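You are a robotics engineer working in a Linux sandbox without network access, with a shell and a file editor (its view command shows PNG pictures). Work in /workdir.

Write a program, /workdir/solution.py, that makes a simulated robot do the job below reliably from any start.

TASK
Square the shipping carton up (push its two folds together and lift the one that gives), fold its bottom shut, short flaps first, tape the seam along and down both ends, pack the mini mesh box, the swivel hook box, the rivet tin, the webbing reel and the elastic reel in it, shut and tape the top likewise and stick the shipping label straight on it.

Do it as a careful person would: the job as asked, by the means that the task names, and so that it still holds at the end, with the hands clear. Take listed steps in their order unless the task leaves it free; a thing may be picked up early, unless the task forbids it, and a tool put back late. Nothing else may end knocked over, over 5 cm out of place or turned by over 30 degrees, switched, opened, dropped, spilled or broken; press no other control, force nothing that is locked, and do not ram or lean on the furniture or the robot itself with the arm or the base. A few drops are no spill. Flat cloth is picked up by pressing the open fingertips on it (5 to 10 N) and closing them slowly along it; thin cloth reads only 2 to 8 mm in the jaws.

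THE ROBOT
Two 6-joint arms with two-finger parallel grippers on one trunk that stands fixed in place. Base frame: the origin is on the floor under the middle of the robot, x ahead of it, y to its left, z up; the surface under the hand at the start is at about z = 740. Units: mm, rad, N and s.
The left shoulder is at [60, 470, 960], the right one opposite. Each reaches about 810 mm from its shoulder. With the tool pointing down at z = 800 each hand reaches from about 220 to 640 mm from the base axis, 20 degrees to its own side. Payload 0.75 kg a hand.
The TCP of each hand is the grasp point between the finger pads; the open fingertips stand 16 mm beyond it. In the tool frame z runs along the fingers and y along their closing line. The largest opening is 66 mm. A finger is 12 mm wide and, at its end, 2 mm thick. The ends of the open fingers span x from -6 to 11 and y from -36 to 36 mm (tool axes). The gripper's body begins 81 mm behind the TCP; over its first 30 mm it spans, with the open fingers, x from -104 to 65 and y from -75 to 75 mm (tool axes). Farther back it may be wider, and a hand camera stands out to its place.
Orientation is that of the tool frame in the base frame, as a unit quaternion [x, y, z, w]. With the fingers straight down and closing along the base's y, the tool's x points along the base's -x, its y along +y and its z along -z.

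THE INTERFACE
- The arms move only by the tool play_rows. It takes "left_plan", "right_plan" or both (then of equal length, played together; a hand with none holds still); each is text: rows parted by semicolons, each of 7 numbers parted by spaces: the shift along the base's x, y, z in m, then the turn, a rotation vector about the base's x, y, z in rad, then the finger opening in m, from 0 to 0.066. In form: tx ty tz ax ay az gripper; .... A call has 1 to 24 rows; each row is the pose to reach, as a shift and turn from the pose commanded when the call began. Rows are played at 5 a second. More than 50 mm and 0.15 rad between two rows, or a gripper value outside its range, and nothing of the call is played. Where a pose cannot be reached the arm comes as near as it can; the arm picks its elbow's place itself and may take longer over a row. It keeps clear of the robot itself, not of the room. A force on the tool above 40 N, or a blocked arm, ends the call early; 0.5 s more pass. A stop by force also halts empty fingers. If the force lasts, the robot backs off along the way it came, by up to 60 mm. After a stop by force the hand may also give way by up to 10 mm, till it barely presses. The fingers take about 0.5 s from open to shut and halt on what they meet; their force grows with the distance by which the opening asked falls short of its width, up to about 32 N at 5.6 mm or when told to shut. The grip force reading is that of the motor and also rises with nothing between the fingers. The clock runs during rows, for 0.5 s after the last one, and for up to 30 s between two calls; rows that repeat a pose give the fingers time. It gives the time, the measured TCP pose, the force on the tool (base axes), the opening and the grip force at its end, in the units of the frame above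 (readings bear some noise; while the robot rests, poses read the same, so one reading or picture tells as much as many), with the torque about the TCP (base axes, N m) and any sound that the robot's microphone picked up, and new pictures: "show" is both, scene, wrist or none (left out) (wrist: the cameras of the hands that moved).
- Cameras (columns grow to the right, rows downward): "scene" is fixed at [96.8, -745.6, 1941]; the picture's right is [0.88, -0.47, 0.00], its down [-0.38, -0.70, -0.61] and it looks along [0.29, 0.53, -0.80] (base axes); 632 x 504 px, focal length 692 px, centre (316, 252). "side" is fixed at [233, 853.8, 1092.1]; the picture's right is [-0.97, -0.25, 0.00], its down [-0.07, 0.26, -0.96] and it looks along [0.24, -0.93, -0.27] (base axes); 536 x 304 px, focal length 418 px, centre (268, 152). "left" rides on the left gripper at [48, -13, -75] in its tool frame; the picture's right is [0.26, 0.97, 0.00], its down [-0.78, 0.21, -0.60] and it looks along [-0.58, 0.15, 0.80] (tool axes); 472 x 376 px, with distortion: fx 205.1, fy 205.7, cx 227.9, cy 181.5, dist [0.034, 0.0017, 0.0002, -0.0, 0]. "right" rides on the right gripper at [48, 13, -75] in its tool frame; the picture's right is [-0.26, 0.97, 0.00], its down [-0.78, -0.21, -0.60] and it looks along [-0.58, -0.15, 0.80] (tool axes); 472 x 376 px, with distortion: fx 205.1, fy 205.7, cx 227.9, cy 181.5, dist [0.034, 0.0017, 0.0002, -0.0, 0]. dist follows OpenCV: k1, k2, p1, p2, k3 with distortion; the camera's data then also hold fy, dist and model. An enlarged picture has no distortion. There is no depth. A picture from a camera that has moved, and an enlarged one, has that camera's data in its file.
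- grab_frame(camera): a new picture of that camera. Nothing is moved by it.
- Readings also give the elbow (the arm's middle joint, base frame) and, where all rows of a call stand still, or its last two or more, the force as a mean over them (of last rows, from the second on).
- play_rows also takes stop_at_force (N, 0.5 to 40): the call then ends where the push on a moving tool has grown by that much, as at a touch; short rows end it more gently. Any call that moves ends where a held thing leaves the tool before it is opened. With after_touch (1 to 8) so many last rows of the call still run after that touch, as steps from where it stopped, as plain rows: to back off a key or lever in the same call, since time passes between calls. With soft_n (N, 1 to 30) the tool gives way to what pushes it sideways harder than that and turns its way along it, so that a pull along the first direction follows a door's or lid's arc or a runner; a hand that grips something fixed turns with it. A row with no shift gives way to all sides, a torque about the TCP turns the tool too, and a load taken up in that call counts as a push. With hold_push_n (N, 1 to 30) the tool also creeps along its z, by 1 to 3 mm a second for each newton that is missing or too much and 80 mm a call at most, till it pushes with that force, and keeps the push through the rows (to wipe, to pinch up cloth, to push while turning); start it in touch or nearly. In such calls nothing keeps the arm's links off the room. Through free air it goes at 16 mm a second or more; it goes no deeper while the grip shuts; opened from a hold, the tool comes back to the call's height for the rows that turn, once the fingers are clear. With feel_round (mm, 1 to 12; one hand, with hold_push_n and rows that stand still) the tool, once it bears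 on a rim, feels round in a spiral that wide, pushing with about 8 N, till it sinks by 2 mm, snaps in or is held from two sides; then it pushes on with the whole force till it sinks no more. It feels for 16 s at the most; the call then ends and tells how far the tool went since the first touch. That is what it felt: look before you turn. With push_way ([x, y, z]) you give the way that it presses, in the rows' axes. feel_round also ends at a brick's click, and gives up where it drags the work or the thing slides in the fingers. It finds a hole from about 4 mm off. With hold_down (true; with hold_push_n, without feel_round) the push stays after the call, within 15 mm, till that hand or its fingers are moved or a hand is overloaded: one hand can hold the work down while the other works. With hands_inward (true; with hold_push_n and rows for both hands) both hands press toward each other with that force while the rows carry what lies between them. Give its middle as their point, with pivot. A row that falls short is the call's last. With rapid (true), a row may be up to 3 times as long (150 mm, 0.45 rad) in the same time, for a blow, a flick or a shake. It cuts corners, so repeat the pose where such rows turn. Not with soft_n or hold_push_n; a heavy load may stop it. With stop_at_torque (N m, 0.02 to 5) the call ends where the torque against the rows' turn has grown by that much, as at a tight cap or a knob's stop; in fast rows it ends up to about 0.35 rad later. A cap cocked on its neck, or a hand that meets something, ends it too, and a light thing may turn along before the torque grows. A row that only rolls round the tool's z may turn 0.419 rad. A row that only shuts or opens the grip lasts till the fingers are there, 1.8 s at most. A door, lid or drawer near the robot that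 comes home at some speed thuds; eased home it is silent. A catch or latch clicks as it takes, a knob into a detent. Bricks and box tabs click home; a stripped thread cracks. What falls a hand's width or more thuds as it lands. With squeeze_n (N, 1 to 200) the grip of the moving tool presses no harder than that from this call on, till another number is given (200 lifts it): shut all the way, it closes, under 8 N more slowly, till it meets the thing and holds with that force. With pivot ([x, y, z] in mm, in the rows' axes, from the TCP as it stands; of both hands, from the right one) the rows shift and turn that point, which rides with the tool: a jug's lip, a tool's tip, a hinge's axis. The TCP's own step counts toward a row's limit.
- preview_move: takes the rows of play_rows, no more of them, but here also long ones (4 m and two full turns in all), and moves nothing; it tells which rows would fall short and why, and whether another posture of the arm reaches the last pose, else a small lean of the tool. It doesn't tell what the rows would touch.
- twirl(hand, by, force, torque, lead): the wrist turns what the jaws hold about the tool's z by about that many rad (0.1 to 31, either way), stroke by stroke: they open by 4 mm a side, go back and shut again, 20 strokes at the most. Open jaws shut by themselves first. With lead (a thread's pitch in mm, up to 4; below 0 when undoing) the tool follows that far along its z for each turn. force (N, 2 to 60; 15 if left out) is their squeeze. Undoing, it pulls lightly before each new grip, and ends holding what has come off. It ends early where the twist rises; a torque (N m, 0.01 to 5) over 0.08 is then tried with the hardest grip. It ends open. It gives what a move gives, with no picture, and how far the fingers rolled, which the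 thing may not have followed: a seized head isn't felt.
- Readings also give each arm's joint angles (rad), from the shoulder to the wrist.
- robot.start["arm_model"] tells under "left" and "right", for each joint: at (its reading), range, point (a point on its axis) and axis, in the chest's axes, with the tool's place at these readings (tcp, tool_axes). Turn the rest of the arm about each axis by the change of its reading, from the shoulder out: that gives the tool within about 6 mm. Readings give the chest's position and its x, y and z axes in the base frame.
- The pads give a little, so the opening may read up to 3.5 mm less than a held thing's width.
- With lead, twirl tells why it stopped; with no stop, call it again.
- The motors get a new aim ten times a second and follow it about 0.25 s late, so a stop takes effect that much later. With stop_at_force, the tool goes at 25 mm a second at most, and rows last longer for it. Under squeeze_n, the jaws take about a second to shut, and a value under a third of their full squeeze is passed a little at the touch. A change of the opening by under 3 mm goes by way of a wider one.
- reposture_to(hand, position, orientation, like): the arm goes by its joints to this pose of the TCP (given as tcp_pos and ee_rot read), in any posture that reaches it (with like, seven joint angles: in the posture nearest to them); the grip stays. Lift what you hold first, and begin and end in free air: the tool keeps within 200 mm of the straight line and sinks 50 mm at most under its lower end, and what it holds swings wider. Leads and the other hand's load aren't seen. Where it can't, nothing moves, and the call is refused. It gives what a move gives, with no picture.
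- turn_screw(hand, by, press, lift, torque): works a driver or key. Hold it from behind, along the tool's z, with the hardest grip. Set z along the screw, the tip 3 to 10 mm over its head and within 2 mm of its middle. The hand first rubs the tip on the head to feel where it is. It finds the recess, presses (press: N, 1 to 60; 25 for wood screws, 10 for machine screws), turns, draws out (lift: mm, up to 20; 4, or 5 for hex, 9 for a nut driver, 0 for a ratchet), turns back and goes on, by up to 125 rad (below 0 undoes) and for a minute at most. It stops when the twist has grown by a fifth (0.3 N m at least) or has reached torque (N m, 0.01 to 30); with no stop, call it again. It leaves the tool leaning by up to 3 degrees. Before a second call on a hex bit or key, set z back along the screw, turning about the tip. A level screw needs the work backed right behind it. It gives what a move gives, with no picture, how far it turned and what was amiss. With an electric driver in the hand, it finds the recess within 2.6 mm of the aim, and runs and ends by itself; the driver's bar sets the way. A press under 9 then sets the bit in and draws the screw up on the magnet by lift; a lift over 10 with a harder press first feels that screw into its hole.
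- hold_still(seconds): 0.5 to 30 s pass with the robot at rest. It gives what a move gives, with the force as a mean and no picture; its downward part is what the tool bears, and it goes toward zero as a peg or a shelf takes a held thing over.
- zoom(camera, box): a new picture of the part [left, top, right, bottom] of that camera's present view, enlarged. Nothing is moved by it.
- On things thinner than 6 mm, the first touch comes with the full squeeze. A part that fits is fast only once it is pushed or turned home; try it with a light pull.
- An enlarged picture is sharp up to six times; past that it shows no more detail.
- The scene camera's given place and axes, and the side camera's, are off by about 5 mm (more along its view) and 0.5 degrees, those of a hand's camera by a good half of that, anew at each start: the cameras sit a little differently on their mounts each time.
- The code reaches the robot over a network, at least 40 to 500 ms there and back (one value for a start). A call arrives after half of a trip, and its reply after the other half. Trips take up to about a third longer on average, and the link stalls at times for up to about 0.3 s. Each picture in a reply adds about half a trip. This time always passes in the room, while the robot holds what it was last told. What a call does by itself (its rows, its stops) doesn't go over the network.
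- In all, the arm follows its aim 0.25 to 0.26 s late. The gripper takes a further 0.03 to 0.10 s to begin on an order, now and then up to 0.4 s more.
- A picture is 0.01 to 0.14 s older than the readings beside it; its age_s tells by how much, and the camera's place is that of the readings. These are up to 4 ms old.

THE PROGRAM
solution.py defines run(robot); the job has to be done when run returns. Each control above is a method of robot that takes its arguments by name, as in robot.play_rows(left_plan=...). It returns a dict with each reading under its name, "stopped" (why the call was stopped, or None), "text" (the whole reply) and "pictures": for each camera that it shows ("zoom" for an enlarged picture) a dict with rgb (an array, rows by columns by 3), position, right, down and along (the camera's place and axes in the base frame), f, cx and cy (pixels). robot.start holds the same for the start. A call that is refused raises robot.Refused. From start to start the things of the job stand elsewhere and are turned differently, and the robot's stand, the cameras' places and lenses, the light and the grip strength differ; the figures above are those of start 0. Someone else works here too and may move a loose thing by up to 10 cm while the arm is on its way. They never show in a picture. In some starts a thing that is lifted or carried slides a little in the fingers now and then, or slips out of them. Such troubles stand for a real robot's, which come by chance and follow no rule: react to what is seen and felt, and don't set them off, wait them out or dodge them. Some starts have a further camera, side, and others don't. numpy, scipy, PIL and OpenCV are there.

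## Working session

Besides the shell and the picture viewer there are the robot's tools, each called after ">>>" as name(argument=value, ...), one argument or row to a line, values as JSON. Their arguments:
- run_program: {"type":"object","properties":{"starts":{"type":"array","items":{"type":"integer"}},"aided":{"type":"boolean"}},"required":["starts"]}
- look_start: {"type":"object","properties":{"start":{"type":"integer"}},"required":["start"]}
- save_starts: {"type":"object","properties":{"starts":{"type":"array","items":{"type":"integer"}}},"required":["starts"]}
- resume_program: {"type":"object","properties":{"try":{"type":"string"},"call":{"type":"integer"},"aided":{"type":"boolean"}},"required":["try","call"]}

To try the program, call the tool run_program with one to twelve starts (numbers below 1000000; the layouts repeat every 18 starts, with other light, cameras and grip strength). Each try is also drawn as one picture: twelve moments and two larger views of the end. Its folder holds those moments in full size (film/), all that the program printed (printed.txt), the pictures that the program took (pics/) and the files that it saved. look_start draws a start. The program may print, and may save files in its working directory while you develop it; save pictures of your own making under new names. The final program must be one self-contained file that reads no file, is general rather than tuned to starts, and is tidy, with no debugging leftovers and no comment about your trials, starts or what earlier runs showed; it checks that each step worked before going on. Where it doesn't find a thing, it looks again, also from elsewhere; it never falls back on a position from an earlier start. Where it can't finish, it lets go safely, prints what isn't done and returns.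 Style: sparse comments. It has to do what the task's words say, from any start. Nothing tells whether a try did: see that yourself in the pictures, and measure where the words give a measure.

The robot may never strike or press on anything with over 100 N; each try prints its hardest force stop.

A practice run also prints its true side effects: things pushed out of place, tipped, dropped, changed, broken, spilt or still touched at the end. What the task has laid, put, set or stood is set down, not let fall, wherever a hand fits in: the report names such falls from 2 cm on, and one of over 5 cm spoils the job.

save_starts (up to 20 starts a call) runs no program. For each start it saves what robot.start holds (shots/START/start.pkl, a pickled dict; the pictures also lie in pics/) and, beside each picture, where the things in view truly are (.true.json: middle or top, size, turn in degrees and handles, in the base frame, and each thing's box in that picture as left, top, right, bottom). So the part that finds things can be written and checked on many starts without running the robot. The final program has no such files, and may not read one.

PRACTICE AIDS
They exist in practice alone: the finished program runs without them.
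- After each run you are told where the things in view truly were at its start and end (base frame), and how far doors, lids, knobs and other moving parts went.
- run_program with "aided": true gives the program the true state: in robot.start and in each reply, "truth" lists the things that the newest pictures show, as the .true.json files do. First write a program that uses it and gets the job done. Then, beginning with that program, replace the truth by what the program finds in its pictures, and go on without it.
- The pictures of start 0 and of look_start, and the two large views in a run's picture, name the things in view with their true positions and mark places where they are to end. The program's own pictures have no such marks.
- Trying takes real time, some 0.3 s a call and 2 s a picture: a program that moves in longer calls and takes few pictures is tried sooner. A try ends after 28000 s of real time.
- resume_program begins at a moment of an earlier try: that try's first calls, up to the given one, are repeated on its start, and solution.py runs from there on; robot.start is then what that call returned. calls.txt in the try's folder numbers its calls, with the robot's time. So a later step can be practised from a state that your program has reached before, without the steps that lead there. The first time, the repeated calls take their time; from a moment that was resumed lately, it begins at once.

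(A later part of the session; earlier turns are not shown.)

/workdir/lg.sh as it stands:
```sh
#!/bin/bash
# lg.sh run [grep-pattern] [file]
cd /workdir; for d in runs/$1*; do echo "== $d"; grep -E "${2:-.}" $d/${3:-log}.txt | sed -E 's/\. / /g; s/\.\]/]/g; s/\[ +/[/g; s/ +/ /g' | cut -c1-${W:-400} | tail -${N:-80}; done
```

>>> run_program(
  starts=[2,4,6,9,5,10],
  aided=true,
)

```text
start 2: the program ran to its end; ended at 1773 s after 1473 calls; force stops 0; side effects: none; picture: runs/092_start2/film.png
truly, at the start (base frame, mm): shipping carton middle [436.0, 31.0, 742.0], turned -89.0 degrees; mini mesh box middle [652.0, 328.0, 762.0], turned -90.0 degrees; shipping carton inside top [392.0, 30.0, 828.0], turned -89.0 degrees; swivel hook box middle [567.0, 372.0, 757.0], turned -90.0 degrees; rivet tin middle [567.0, 270.0, 756.0], turned -90.0 degrees; webbing reel middle [480.0, 377.0, 759.0], turned -90.0 degrees; elastic reel middle [480.0, 277.0, 765.0], turned -90.0 degrees; shipping label middle [646.0, -401.0, 815.0], turned -83.0 degrees; shipping carton back bottom flap middle [345.0, -141.0, 752.0], turned to 0.0 degrees (shut 90.0, open 0.0); shipping carton right bottom flap middle [350.0, -176.0, 745.0], turned to -0.0 degrees (shut 90.0, open 0.0); shipping carton back wall middle [439.0, -139.0, 752.0], turned to 178.0 degrees (shut 90.0, open 0.0); shipping carton front bottom flap middle [342.0, 29.0, 742.0], turned to 0.0 degrees (shut 90.0, open 0.0); shipping carton right wall middle [440.0, -174.0, 745.0], turned to 2.0 degrees (shut 90.0, open 0.0); shipping carton left bottom flap middle [346.0, 65.0, 749.0], turned to 0.0 degrees (shut 90.0, open 0.0); shipping carton left wall middle [436.0, 66.0, 749.0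], turned to 2.0 degrees (shut 90.0, open 0.0); shipping carton back top flap middle [533.0, -137.0, 752.0], turned to 0.0 degrees (shut 90.0, open 0.0)
truly, at the end (base frame, mm): shipping carton middle [318.0, -78.0, 792.0], turned 147.0 degrees; mini mesh box middle [357.0, -6.0, 761.0], turned -124.0 degrees; shipping carton inside top [365.0, -5.0, 748.0], turned 147.0 degrees; swivel hook box middle [284.0, 30.0, 760.0], turned -120.0 degrees; rivet tin middle [423.0, -59.0, 759.0], turned 167.0 degrees; webbing reel middle [342.0, -28.0, 794.0], turned 145.0 degrees; elastic reel middle [378.0, 21.0, 800.0], turned 169.0 degrees; shipping label middle [336.0, -35.0, 845.0], turned 58.0 degrees; shipping carton right top flap middle [298.0, 39.0, 839.0], turned to 89.9 degrees (shut 90.0, open 0.0); shipping carton front top flap middle [341.0, -42.0, 843.0], turned to 90.2 degrees (shut 90.0, open 0.0); picking tray middle [561.0, 331.0, 746.0], turned -90.0 degrees; shipping carton right wall middle [262.0, 62.0, 792.0], turned to 89.3 degrees (shut 90.0, open 0.0); shipping carton back top flap middle [387.0, 33.0, 843.0], turned to 90.1 degrees (shut 90.0, open 0.0); shipping carton back wall middle [410.0, 69.0, 792.0], turned to 90.7 degrees (shut 90.0, open 0.0); shipping carton left top flap middle [430.0, -48.0, 839.0], turned to 89.9 degrees (shut 90.0, open 0.0); shipping carton right bottom flap middle [298.0, 39.0, 745.0], turned to 89.7 degrees (shut 90.0, open 0.0)
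truly, parts that move: shipping carton back bottom flap turns from 90 (shut) to 0 (open) degrees: 0 at the start, -1.4 to 90.3 on the way, 90 at the end; shipping carton right bottom flap turns from 90 (shut) to 0 (open) degrees: -0 at the start, -0 to 142.2 on the way, 89.7 at the end; shipping carton back wall turns from 90 (shut) to 0 (open) degrees: 178 at the start, 45 to 178 on the way, 90.7 at the end; shipping carton front bottom flap turns from 90 (shut) to 0 (open) degrees: 0 at the start, -1.4 to 90.3 on the way, 90 at the end; shipping carton right wall turns from 90 (shut) to 0 (open) degrees: 2 at the start, 2 to 135.1 on the way, 89.3 at the end; shipping carton left bottom flap turns from 90 (shut) to 0 (open) degrees: 0 at the start, 0 to 147.1 on the way, 89.7 at the end; shipping carton left wall turns from 90 (shut) to 0 (open) degrees: 2 at the start, 2 to 135.1 on the way, 89.3 at the end; shipping carton back top flap turns from 90 (shut) to 0 (open) degrees: 0 at the start, -75.3 to 90.3 on the way, 90.1 at the end
The tape has gaps.

start 4: the program ran to its end; ended at 1816 s after 1083 calls; force stops 2, the hardest at 47 N; side effects: none; picture: runs/092_start4/film.png
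truly, at the start (base frame, mm): shipping carton middle [401.0, -1.0, 742.0], turned -95.0 degrees; mini mesh box middle [512.0, 334.0, 762.0], turned 74.0 degrees; shipping carton inside top [356.0, 4.0, 828.0], turned -95.0 degrees; swivel hook box middle [582.0, 267.0, 757.0], turned 74.0 degrees; rivet tin middle [609.0, 365.0, 756.0], turned 74.0 degrees; webbing reel middle [664.0, 239.0, 759.0], turned 74.0 degrees; elastic reel middle [691.0, 335.0, 765.0], turned 74.0 degrees; shipping label middle [657.0, -380.0, 815.0], turned -90.0 degrees; shipping carton back bottom flap middle [291.0, -161.0, 752.0], turned to 0.0 degrees (shut 90.0, open 0.0); shipping carton back wall middle [385.0, -170.0, 752.0], turned to 178.0 degrees (shut 90.0, open 0.0); shipping carton right bottom flap middle [292.0, -196.0, 745.0], turned to -0.0 degrees (shut 90.0, open 0.0); shipping carton right wall middle [381.0, -205.0, 745.0], turned to 2.0 degrees (shut 90.0, open 0.0); shipping carton front bottom flap middle [307.0, 8.0, 742.0], turned to 0.0 degrees (shut 90.0, open 0.0); shipping carton left bottom flap middle [314.0, 43.0, 749.0], turned to 0.0 degrees (shut 90.0, open 0.0); shipping carton left wall middle [404.0, 34.0, 749.0], turned to 2.0 degrees (shut 90.0, open 0.0); shipping carton back top flap middle [478.0, -178.0, 752.0], turned to 0.0 degrees (shut 90.0, open 0.0)
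truly, at the end (base frame, mm): shipping carton middle [307.0, -77.0, 792.0], turned 145.0 degrees; mini mesh box middle [356.0, -4.0, 761.0], turned -125.0 degrees; shipping carton inside top [356.0, -6.0, 748.0], turned 145.0 degrees; swivel hook box middle [279.0, 30.0, 760.0], turned 59.0 degrees; rivet tin middle [416.0, -61.0, 759.0], turned -61.0 degrees; webbing reel middle [341.0, -33.0, 794.0], turned -35.0 degrees; elastic reel middle [378.0, 19.0, 800.0], turned -36.0 degrees; shipping label middle [330.0, -39.0, 845.0], turned 55.0 degrees; shipping carton right top flap middle [291.0, 40.0, 839.0], turned to 89.9 degrees (shut 90.0, open 0.0); shipping carton front top flap middle [331.0, -42.0, 843.0], turned to 90.2 degrees (shut 90.0, open 0.0); picking tray middle [598.0, 312.0, 746.0], turned 75.0 degrees; shipping carton right wall middle [256.0, 64.0, 792.0], turned to 89.3 degrees (shut 90.0, open 0.0); shipping carton back top flap middle [380.0, 31.0, 843.0], turned to 90.1 degrees (shut 90.0, open 0.0); shipping carton back wall middle [404.0, 66.0, 792.0], turned to 90.7 degrees (shut 90.0, open 0.0); shipping carton left top flap middle [420.0, -51.0, 839.0], turned to 89.9 degrees (shut 90.0, open 0.0); shipping carton right bottom flap middle [291.0, 40.0, 745.0], turned to 89.7 degrees (shut 90.0, open 0.0)
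truly, parts that move: shipping carton back bottom flap turns from 90 (shut) to 0 (open) degrees: 0 at the start, 0 to 90.3 on the way, 90 at the end; shipping carton back wall turns from 90 (shut) to 0 (open) degrees: 178 at the start, 45 to 178 on the way, 90.7 at the end; shipping carton right bottom flap turns from 90 (shut) to 0 (open) degrees: -0 at the start, -0 to 142.5 on the way, 89.7 at the end; shipping carton right wall turns from 90 (shut) to 0 (open) degrees: 2 at the start, 2 to 135.1 on the way, 89.3 at the end; shipping carton front bottom flap turns from 90 (shut) to 0 (open) degrees: 0 at the start, 0 to 90.3 on the way, 90 at the end; shipping carton left bottom flap turns from 90 (shut) to 0 (open) degrees: 0 at the start, 0 to 147.1 on the way, 89.7 at the end; shipping carton left wall turns from 90 (shut) to 0 (open) degrees: 2 at the start, 2 to 135 on the way, 89.3 at the end; shipping carton back top flap turns from 90 (shut) to 0 (open) degrees: 0 at the start, -75.9 to 90.3 on the way, 90.1 at the end

start 6: the program ran to its end; ended at 1232 s after 1051 calls; force stops 0; side effects: none; picture: runs/092_start6/film.png
truly, at the start (base frame, mm): shipping carton middle [405.0, 79.0, 742.0], turned -94.0 degrees; mini mesh box middle [651.0, 349.0, 762.0], turned -87.0 degrees; shipping carton inside top [360.0, 82.0, 828.0], turned -94.0 degrees; swivel hook box middle [563.0, 389.0, 757.0], turned -87.0 degrees; rivet tin middle [569.0, 287.0, 756.0], turned -87.0 degrees; webbing reel middle [476.0, 389.0, 759.0], turned -87.0 degrees; elastic reel middle [482.0, 289.0, 765.0], turned -87.0 degrees; shipping label middle [689.0, -343.0, 815.0], turned -91.0 degrees; shipping carton back bottom flap middle [299.0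, -84.0, 752.0], turned to 0.0 degrees (shut 90.0, open 0.0); shipping carton right bottom flap middle [301.0, -119.0, 745.0], turned to -0.0 degrees (shut 90.0, open 0.0); picking tray middle [561.0, 344.0, 746.0], turned -87.0 degrees; shipping carton left bottom flap middle [317.0, 120.0, 749.0], turned to 0.0 degrees (shut 90.0, open 0.0); shipping carton back wall middle [393.0, -90.0, 752.0], turned to 178.0 degrees (shut 90.0, open 0.0); shipping carton left wall middle [407.0, 114.0, 749.0], turned to 2.0 degrees (shut 90.0, open 0.0); shipping carton right wall middle [391.0, -126.0, 745.0], turned to 2.0 degrees (shut 90.0, open 0.0); shipping carton front bottom flap middle [311.0, 86.0, 742.0], turned to 0.0 degrees (shut 90.0, open 0.0)
truly, at the end (base frame, mm): shipping carton middle [309.0, -72.0, 792.0], turned 147.0 degrees; mini mesh box middle [359.0, -3.0, 761.0], turned -125.0 degrees; shipping carton inside top [357.0, 0.0, 748.0], turned 147.0 degrees; swivel hook box middle [278.0, 35.0, 760.0], turned -119.0 degrees; rivet tin middle [420.0, -53.0, 759.0], turned 170.0 degrees; webbing reel middle [337.0, -26.0, 794.0], turned 145.0 degrees; elastic reel middle [371.0, 24.0, 800.0], turned 169.0 degrees; shipping label middle [332.0, -32.0, 845.0], turned 56.0 degrees; shipping carton right top flap middle [290.0, 44.0, 839.0], turned to 89.9 degrees (shut 90.0, open 0.0); shipping carton front top flap middle [333.0, -36.0, 843.0], turned to 90.2 degrees (shut 90.0, open 0.0); picking tray middle [562.0, 348.0, 746.0], turned -86.0 degrees; shipping carton right wall middle [254.0, 68.0, 792.0], turned to 89.2 degrees (shut 90.0, open 0.0); shipping carton back top flap middle [379.0, 38.0, 843.0], turned to 90.1 degrees (shut 90.0, open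 0.0); shipping carton left top flap middle [421.0, -42.0, 839.0], turned to 89.9 degrees (shut 90.0, open 0.0); shipping carton back wall middle [402.0, 74.0, 792.0], turned to 90.8 degrees (shut 90.0, open 0.0); shipping carton right bottom flap middle [290.0, 44.0, 745.0], turned to 89.7 degrees (shut 90.0, open 0.0)
truly, parts that move: shipping carton back bottom flap turns from 90 (shut) to 0 (open) degrees: 0 at the start, -1.4 to 90.3 on the way, 90 at the end; shipping carton right bottom flap turns from 90 (shut) to 0 (open) degrees: -0 at the start, -0 to 140.5 on the way, 89.7 at the end; shipping carton left bottom flap turns from 90 (shut) to 0 (open) degrees: 0 at the start, 0 to 145.8 on the way, 89.7 at the end; shipping carton back wall turns from 90 (shut) to 0 (open) degrees: 178 at the start, 45 to 178 on the way, 90.8 at the end; shipping carton left wall turns from 90 (shut) to 0 (open) degrees: 2 at the start, 2 to 135 on the way, 89.2 at the end; shipping carton right wall turns from 90 (shut) to 0 (open) degrees: 2 at the start, 2 to 135 on the way, 89.2 at the end; shipping carton front bottom flap turns from 90 (shut) to 0 (open) degrees: 0 at the start, -1.4 to 90.3 on the way, 90 at the end; shipping carton left top flap turns from 90 (shut) to 0 (open) degrees: 0 at the start, 0 to 141.3 on the way, 89.9 at the end

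start 9: the program ran to its end; ended at 1592 s after 1046 calls; force stops 0; side effects: none; picture: runs/092_start9/film.png
truly, at the start (base frame, mm): shipping carton middle [473.0, 58.0, 742.0], turned -86.0 degrees; mini mesh box middle [523.0, 319.0, 762.0], turned -92.0 degrees; shipping carton inside top [428.0, 55.0, 828.0], turned -86.0 degrees; swivel hook box middle [440.0, 368.0, 757.0], turned -92.0 degrees; rivet tin middle [436.0, 266.0, 756.0], turned -92.0 degrees; webbing reel middle [354.0, 376.0, 759.0], turned -92.0 degrees; elastic reel middle [349.0, 276.0, 765.0], turned -92.0 degrees; shipping label middle [671.0, -377.0, 815.0], turned -62.0 degrees; shipping carton back bottom flap middle [391.0, -118.0, 752.0], turned to 0.0 degrees (shut 90.0, open 0.0); shipping carton front bottom flap middle [379.0, 52.0, 742.0], turned to 0.0 degrees (shut 90.0, open 0.0); shipping carton back wall middle [484.0, -111.0, 752.0], turned to 178.0 degrees (shut 90.0, open 0.0); shipping carton left bottom flap middle [380.0, 87.0, 749.0], turned to 0.0 degrees (shut 90.0, open 0.0); picking tray middle [433.0, 323.0, 746.0], turned -92.0 degrees; shipping carton left wall middle [470.0, 93.0, 749.0], turned to 2.0 degrees (shut 90.0, open 0.0); shipping carton back top flap middle [578.0, -105.0, 752.0], turned to 0.0 degrees (shut 90.0, open 0.0); blue tape gun middle [434.0, -308.0, 769.0], turned 16.0 degrees
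truly, at the end (base frame, mm): shipping carton middle [297.0, -80.0, 792.0], turned 146.0 degrees; mini mesh box middle [349.0, -11.0, 761.0], turned -125.0 degrees; shipping carton inside top [346.0, -8.0, 748.0], turned 146.0 degrees; swivel hook box middle [272.0, 26.0, 760.0], turned 61.0 degrees; rivet tin middle [412.0, -67.0, 759.0], turned 165.0 degrees; webbing reel middle [331.0, -36.0, 794.0], turned 144.0 degrees; elastic reel middle [369.0, 12.0, 800.0], turned 167.0 degrees; shipping label middle [316.0, -40.0, 845.0], turned 56.0 degrees; shipping carton right top flap middle [280.0, 37.0, 839.0], turned to 89.9 degrees (shut 90.0, open 0.0); shipping carton front top flap middle [321.0, -44.0, 843.0], turned to 90.2 degrees (shut 90.0, open 0.0); picking tray middle [437.0, 324.0, 746.0], turned -93.0 degrees; shipping carton right wall middle [244.0, 61.0, 792.0], turned to 89.2 degrees (shut 90.0, open 0.0); shipping carton back top flap middle [368.0, 29.0, 843.0], turned to 90.1 degrees (shut 90.0, open 0.0); shipping carton back wall middle [393.0, 65.0, 792.0], turned to 90.8 degrees (shut 90.0, open 0.0); shipping carton left top flap middle [410.0, -52.0, 839.0], turned to 89.9 degrees (shut 90.0, open 0.0); shipping carton front bottom flap middle [321.0, -44.0, 742.0], turned to 90.0 degrees (shut 90.0, open 0.0)
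truly, parts that move: shipping carton back bottom flap turns from 90 (shut) to 0 (open) degrees: 0 at the start, -1.4 to 90.3 on the way, 90 at the end; shipping carton front bottom flap turns from 90 (shut) to 0 (open) degrees: 0 at the start, -1 to 90.3 on the way, 90 at the end; shipping carton back wall turns from 90 (shut) to 0 (open) degrees: 178 at the start, 45 to 178 on the way, 90.8 at the end; shipping carton left bottom flap turns from 90 (shut) to 0 (open) degrees: 0 at the start, 0 to 146.8 on the way, 89.7 at the end; shipping carton left wall turns from 90 (shut) to 0 (open) degrees: 2 at the start, 2 to 135 on the way, 89.2 at the end; shipping carton back top flap turns from 90 (shut) to 0 (open) degrees: 0 at the start, -76.5 to 90.3 on the way, 90.1 at the end; shipping carton left top flap turns from 90 (shut) to 0 (open) degrees: 0 at the start, 0 to 141.3 on the way, 89.9 at the end; shipping carton front top flap turns from 90 (shut) to 0 (open) degrees: 0 at the start, -74.3 to 90.3 on the way, 90.2 at the end

start 5: the program ran to its end; ended at 1923 s after 1497 calls; force stops 0; side effects: none; picture: runs/092_start5/film.png
truly, at the start (base frame, mm): shipping carton middle [315.0, -4.0, 742.0], turned -85.0 degrees; mini mesh box middle [648.0, 251.0, 762.0], turned -86.0 degrees; shipping carton inside top [270.0, -8.0, 828.0], turned -85.0 degrees; swivel hook box middle [560.0, 290.0, 757.0], turned -86.0 degrees; rivet tin middle [567.0, 188.0, 756.0], turned -86.0 degrees; webbing reel middle [473.0, 289.0, 759.0], turned -86.0 degrees; elastic reel middle [479.0, 189.0, 765.0], turned -86.0 degrees; shipping label middle [706.0, -410.0, 815.0], turned -89.0 degrees; shipping carton back wall middle [329.0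, -174.0, 752.0], turned to 178.0 degrees (shut 90.0, open 0.0); shipping carton left top flap middle [402.0, 38.0, 749.0], turned to 0.0 degrees (shut 90.0, open 0.0); shipping carton left wall middle [312.0, 31.0, 749.0], turned to 2.0 degrees (shut 90.0, open 0.0); shipping carton back top flap middle [423.0, -166.0, 752.0], turned to 0.0 degrees (shut 90.0, open 0.0); shipping carton back bottom flap middle [236.0, -182.0, 752.0], turned to 0.0 degrees (shut 90.0, open 0.0); shipping carton front top flap middle [408.0, 4.0, 742.0], turned to 0.0 degrees (shut 90.0, open 0.0); picking tray middle [558.0, 245.0, 746.0], turned -86.0 degrees; shipping carton front bottom flap middle [221.0, -12.0, 742.0], turned to 0.0 degrees (shut 90.0, open 0.0)
truly, at the end (base frame, mm): shipping carton middle [292.0, -67.0, 792.0], turned 143.0 degrees; mini mesh box middle [347.0, 1.0, 761.0], turned -128.0 degrees; shipping carton inside top [344.0, 2.0, 748.0], turned 143.0 degrees; swivel hook box middle [270.0, 44.0, 760.0], turned -124.0 degrees; rivet tin middle [408.0, -56.0, 759.0], turned 166.0 degrees; webbing reel middle [330.0, -26.0, 794.0], turned 169.0 degrees; elastic reel middle [365.0, 31.0, 800.0], turned 164.0 degrees; shipping label middle [318.0, -30.0, 845.0], turned 53.0 degrees; shipping carton back top flap middle [369.0, 38.0, 843.0], turned to 90.1 degrees (shut 90.0, open 0.0); picking tray middle [560.0, 247.0, 746.0], turned -86.0 degrees; shipping carton front top flap middle [318.0, -33.0, 843.0], turned to 90.2 degrees (shut 90.0, open 0.0); shipping carton back wall middle [396.0, 73.0, 792.0], turned to 90.6 degrees (shut 90.0, open 0.0); shipping carton right top flap middle [281.0, 51.0, 839.0], turned to 89.9 degrees (shut 90.0, open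 0.0); shipping carton right wall middle [247.0, 76.0, 792.0], turned to 89.4 degrees (shut 90.0, open 0.0); shipping carton left top flap middle [406.0, -45.0, 839.0], turned to 89.9 degrees (shut 90.0, open 0.0); shipping carton back bottom flap middle [369.0, 38.0, 742.0], turned to 90.0 degrees (shut 90.0, open 0.0)
truly, parts that move: shipping carton back wall turns from 90 (shut) to 0 (open) degrees: 178 at the start, 45 to 178 on the way, 90.6 at the end; shipping carton left top flap turns from 90 (shut) to 0 (open) degrees: 0 at the start, 0 to 140.7 on the way, 89.9 at the end; shipping carton left wall turns from 90 (shut) to 0 (open) degrees: 2 at the start, 2 to 135 on the way, 89.4 at the end; shipping carton back top flap turns from 90 (shut) to 0 (open) degrees: 0 at the start, -77.4 to 90.3 on the way, 90.1 at the end; shipping carton back bottom flap turns from 90 (shut) to 0 (open) degrees: 0 at the start, -1.3 to 90.3 on the way, 90 at the end; shipping carton front top flap turns from 90 (shut) to 0 (open) degrees: 0 at the start, -75.8 to 90.3 on the way, 90.2 at the end; shipping carton front bottom flap turns from 90 (shut) to 0 (open) degrees: 0 at the start, -0.9 to 90.3 on the way, 90 at the end; shipping carton left bottom flap turns from 90 (shut) to 0 (open) degrees: 0 at the start, 0 to 146.3 on the way, 89.7 at the end
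The tape has gaps.

start 10: the program ran to its end; ended at 1415 s after 1041 calls; force stops 0; side effects: none; picture: runs/092_start10/film.png
truly, at the start (base frame, mm): shipping carton middle [385.0, 102.0, 742.0], turned -102.0 degrees; mini mesh box middle [605.0, 254.0, 762.0], turned 180.0 degrees; shipping carton inside top [341.0, 111.0, 828.0], turned -102.0 degrees; swivel hook box middle [650.0, 339.0, 757.0], turned 180.0 degrees; rivet tin middle [548.0, 339.0, 756.0], turned 180.0 degrees; webbing reel middle [655.0, 426.0, 759.0], turned 180.0 degrees; elastic reel middle [555.0, 426.0, 765.0], turned 180.0 degrees; shipping label middle [607.0, -333.0, 815.0], turned -76.0 degrees; navy mesh sample middle [309.0, 705.0, 757.0]; shipping carton back bottom flap middle [258.0, -45.0, 752.0], turned to 0.0 degrees (shut 90.0, open 0.0); shipping carton back wall middle [349.0, -64.0, 752.0], turned to 178.0 degrees (shut 90.0, open 0.0); shipping carton right bottom flap middle [254.0, -80.0, 745.0], turned to -0.0 degrees (shut 90.0, open 0.0); shipping carton right wall middle [342.0, -99.0, 745.0], turned to 2.0 degrees (shut 90.0, open 0.0); shipping carton back top flap middle [441.0, -84.0, 752.0], turned to 0.0 degrees (shut 90.0, open 0.0); shipping carton front bottom flap middle [293.0, 122.0, 742.0], turned to 0.0 degrees (shut 90.0, open 0.0); shipping carton left bottom flap middle [304.0, 155.0, 749.0], turned to 0.0 degrees (shut 90.0, open 0.0)
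truly, at the end (base frame, mm): shipping carton middle [302.0, -74.0, 792.0], turned 144.0 degrees; mini mesh box middle [354.0, -5.0, 761.0], turned 53.0 degrees; shipping carton inside top [353.0, -3.0, 748.0], turned 144.0 degrees; swivel hook box middle [280.0, 36.0, 760.0], turned 58.0 degrees; rivet tin middle [415.0, -59.0, 759.0], turned 59.0 degrees; webbing reel middle [336.0, -28.0, 794.0], turned 53.0 degrees; elastic reel middle [373.0, 18.0, 800.0], turned 52.0 degrees; shipping label middle [326.0, -35.0, 845.0], turned 55.0 degrees; shipping carton right top flap middle [288.0, 44.0, 839.0], turned to 89.9 degrees (shut 90.0, open 0.0); shipping carton front top flap middle [327.0, -38.0, 843.0], turned to 90.2 degrees (shut 90.0, open 0.0); picking tray middle [610.0, 352.0, 746.0], turned -180.0 degrees; shipping carton right wall middle [253.0, 69.0, 792.0], turned to 89.2 degrees (shut 90.0, open 0.0); shipping carton back top flap middle [376.0, 34.0, 843.0], turned to 90.1 degrees (shut 90.0, open 0.0); shipping carton left top flap middle [415.0, -49.0, 839.0], turned to 89.9 degrees (shut 90.0, open 0.0); shipping carton right bottom flap middle [288.0, 44.0, 745.0], turned to 89.7 degrees (shut 90.0, open 0.0); shipping carton back wall middle [401.0, 69.0, 792.0], turned to 90.8 degrees (shut 90.0, open 0.0)
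truly, parts that move: shipping carton back bottom flap turns from 90 (shut) to 0 (open) degrees: 0 at the start, -1.4 to 90.3 on the way, 90 at the end; shipping carton back wall turns from 90 (shut) to 0 (open) degrees: 178 at the start, 45 to 178 on the way, 90.8 at the end; shipping carton right bottom flap turns from 90 (shut) to 0 (open) degrees: -0 at the start, -0 to 143.3 on the way, 89.7 at the end; shipping carton right wall turns from 90 (shut) to 0 (open) degrees: 2 at the start, 2 to 135 on the way, 89.2 at the end; shipping carton back top flap turns from 90 (shut) to 0 (open) degrees: 0 at the start, -75.3 to 90.3 on the way, 90.1 at the end; shipping carton front bottom flap turns from 90 (shut) to 0 (open) degrees: 0 at the start, -1.5 to 90.3 on the way, 90 at the end; shipping carton left bottom flap turns from 90 (shut) to 0 (open) degrees: 0 at the start, 0 to 147 on the way, 89.7 at the end; shipping carton left wall turns from 90 (shut) to 0 (open) degrees: 2 at the start, 2 to 135 on the way, 89.2 at the end
```

```bash
cd /workdir; N=22 W=170 ./lg.sh 092 "!!|Fail|STOP|lib.py|  tape" | sed -E 's/ (see_gun|find)[: 0-9]*//g; s/rot\[[^]]*\] H.*//'
```

```text
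== runs/092_start10
!!find held gun left 0.92 roller[103 9 24] err[-5 -5 -6] 
 tape near 999 far 999 top 999999986532 009998753222 222345666762 000000066666 [True, True, True]
!! see_carton:1292carton right 0.79 at[352 -2] err[-6.6 3.8 0 ] 0.3 v[-1 85 88 87 92 86] true[-1 90 90 90 90 90] CHEAT
!! approach:985gun right 0.96 at[468 -392] err[4.4 5.9 0 ] 1.1
 tape near 999 far 999 top 999999986532 009998753222 222344555664 000000787766 [True, True, True]
== runs/092_start2
!! discover:972gun right 0.96 at[564 -413] err[-3.6 22.5 0 ] 0.7
 tape near 999 far 999 top 999999987643 009999875433 322223344553 000000003334 [True, True, True]
!!find held gun left 0.82 roller[104 -1 21] err[-4 -2 -7] 
 tape near 909 far 999 top 999999986543 009999764333 332233334443 000000004333 [False, True, True]
 tape near 907 far 999 top 999999986544 009998765433 322233334442 000000004334 [False, True, True]
!! see_carton:1292carton right 0.70 at[364 -6] err[0.2 -3.5 0 ] 0.7 v[3 84 74 83 93 83] true[-1 90 90 90 90 90] CHEAT
 tape near 909 far 999 top 999999986544 009998865433 322233334443 000000003333 [False, True, True]
== runs/092_start4
STOP 186.5 stopped in row 4 (left hand): the force on the tool passed its limit at 41 N (the readings are from (array([395., 210., 758]), [0.51, 0.54, 1.96, 0.63, 0.55, -
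STOP 192.6 stopped in row 5 (right hand): the force on the tool passed its limit at 47 N (the readings are from (array([391., -231., 758]), [0.5, 0.52, 1.98, 0.5, 0.58, -
!!find held gun left 0.86 roller[112 5 20] err[-4 -6 -2] 
 tape near 999 far 999 top 999999875421 009999875321 234567789996 000000066556 [True, True, True]
 tape near 999 far 999 top 999999865321 009998764211 234567788996 000000007666 [True, True, True]
== runs/092_start5
!! survey:1105 locate flat carton scene FAIL 0.44 at[315 -4] err[1.7 -1.5 0 ] -0.2
!!find held gun left 0.81 roller[205 21 13] err[8 5 -0] 
!!find held gun left 0.86 roller[118 15 18] err[-12 -2 -3] 
!!find held gun left 0.84 roller[51 -6 16] err[8 1 3] 
 tape near 000 far 999 top 099999987643 099999875422 023556777885 000000066666 [False, False, True]
!!find held gun left 0.85 roller[217 -11 3] err[-5 -5 -6] 
 tape near 990 far 999 top 999999987643 099999875422 223556777885 000000066666 [False, True, True]
!! approach:985gun right 0.96 at[615 -488] err[4.9 6 0 ] 0.9
!!find held gun left 0.60 roller[213 30 16] err[-0 5 -16] 
 tape near 990 far 999 top 999999997643 009998875422 223566778885 000000077666 [False, True, True]
 tape near 998 far 999 top 999999987543 099998765322 123456667772 000000777656 [True, True, True]
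!! seek:964label right 0.50 at[318 -30] err[-6.7 -0.8 0 ] 5.1
!! approach:985tray left 0.87 at[478 366] err[-13.5 -3.5 0 ] -0.0
== runs/092_start6
!!find held gun left 0.94 roller[110 5 21] err[-5 -6 -3] 
 tape near 999 far 999 top 999999864212 009999976422 333566777771 000000005455 [True, True, True]
 tape near 999 far 999 top 999998753222 009999875432 223455666774 000000006555 [True, True, True]
== runs/092_start9
!!find held gun left 0.94 roller[104 9 20] err[-1 -2 -6] 
 tape near 999 far 999 top 999999987543 009999876533 222344555663 000000022223 [True, True, True]
!! approach:985gun right 0.96 at[580 -346] err[3.5 6.2 0 ] 1.3
 tape near 999 far 999 top 999999876533 009999876443 222344445553 000000044333 [True, True, True]
!! seek:964label right 0.89 at[316 -40] err[0.5 8.1 0 ] -0.4
```

```bash
cd /workdir && wc -l src/*.py && ls runs | tail -20
```

```text
  217 src/a_geom.py
  277 src/b_motion.py
  125 src/c_shapes.py
  296 src/d_sight.py
   81 src/e_find.py
  493 src/f_carton.py
  166 src/g_tape.py
  144 src/h_pack.py
   11 src/z_run.py
 1810 total
086_start13
086_start3
086_start7
086_start9
087_start9
088_start1
088_start12
088_start13
088_start3
088_start5
088_start9
089_start12
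090_start13
091_start13
092_start10
092_start2
092_start4
092_start5
092_start6
092_start9
```

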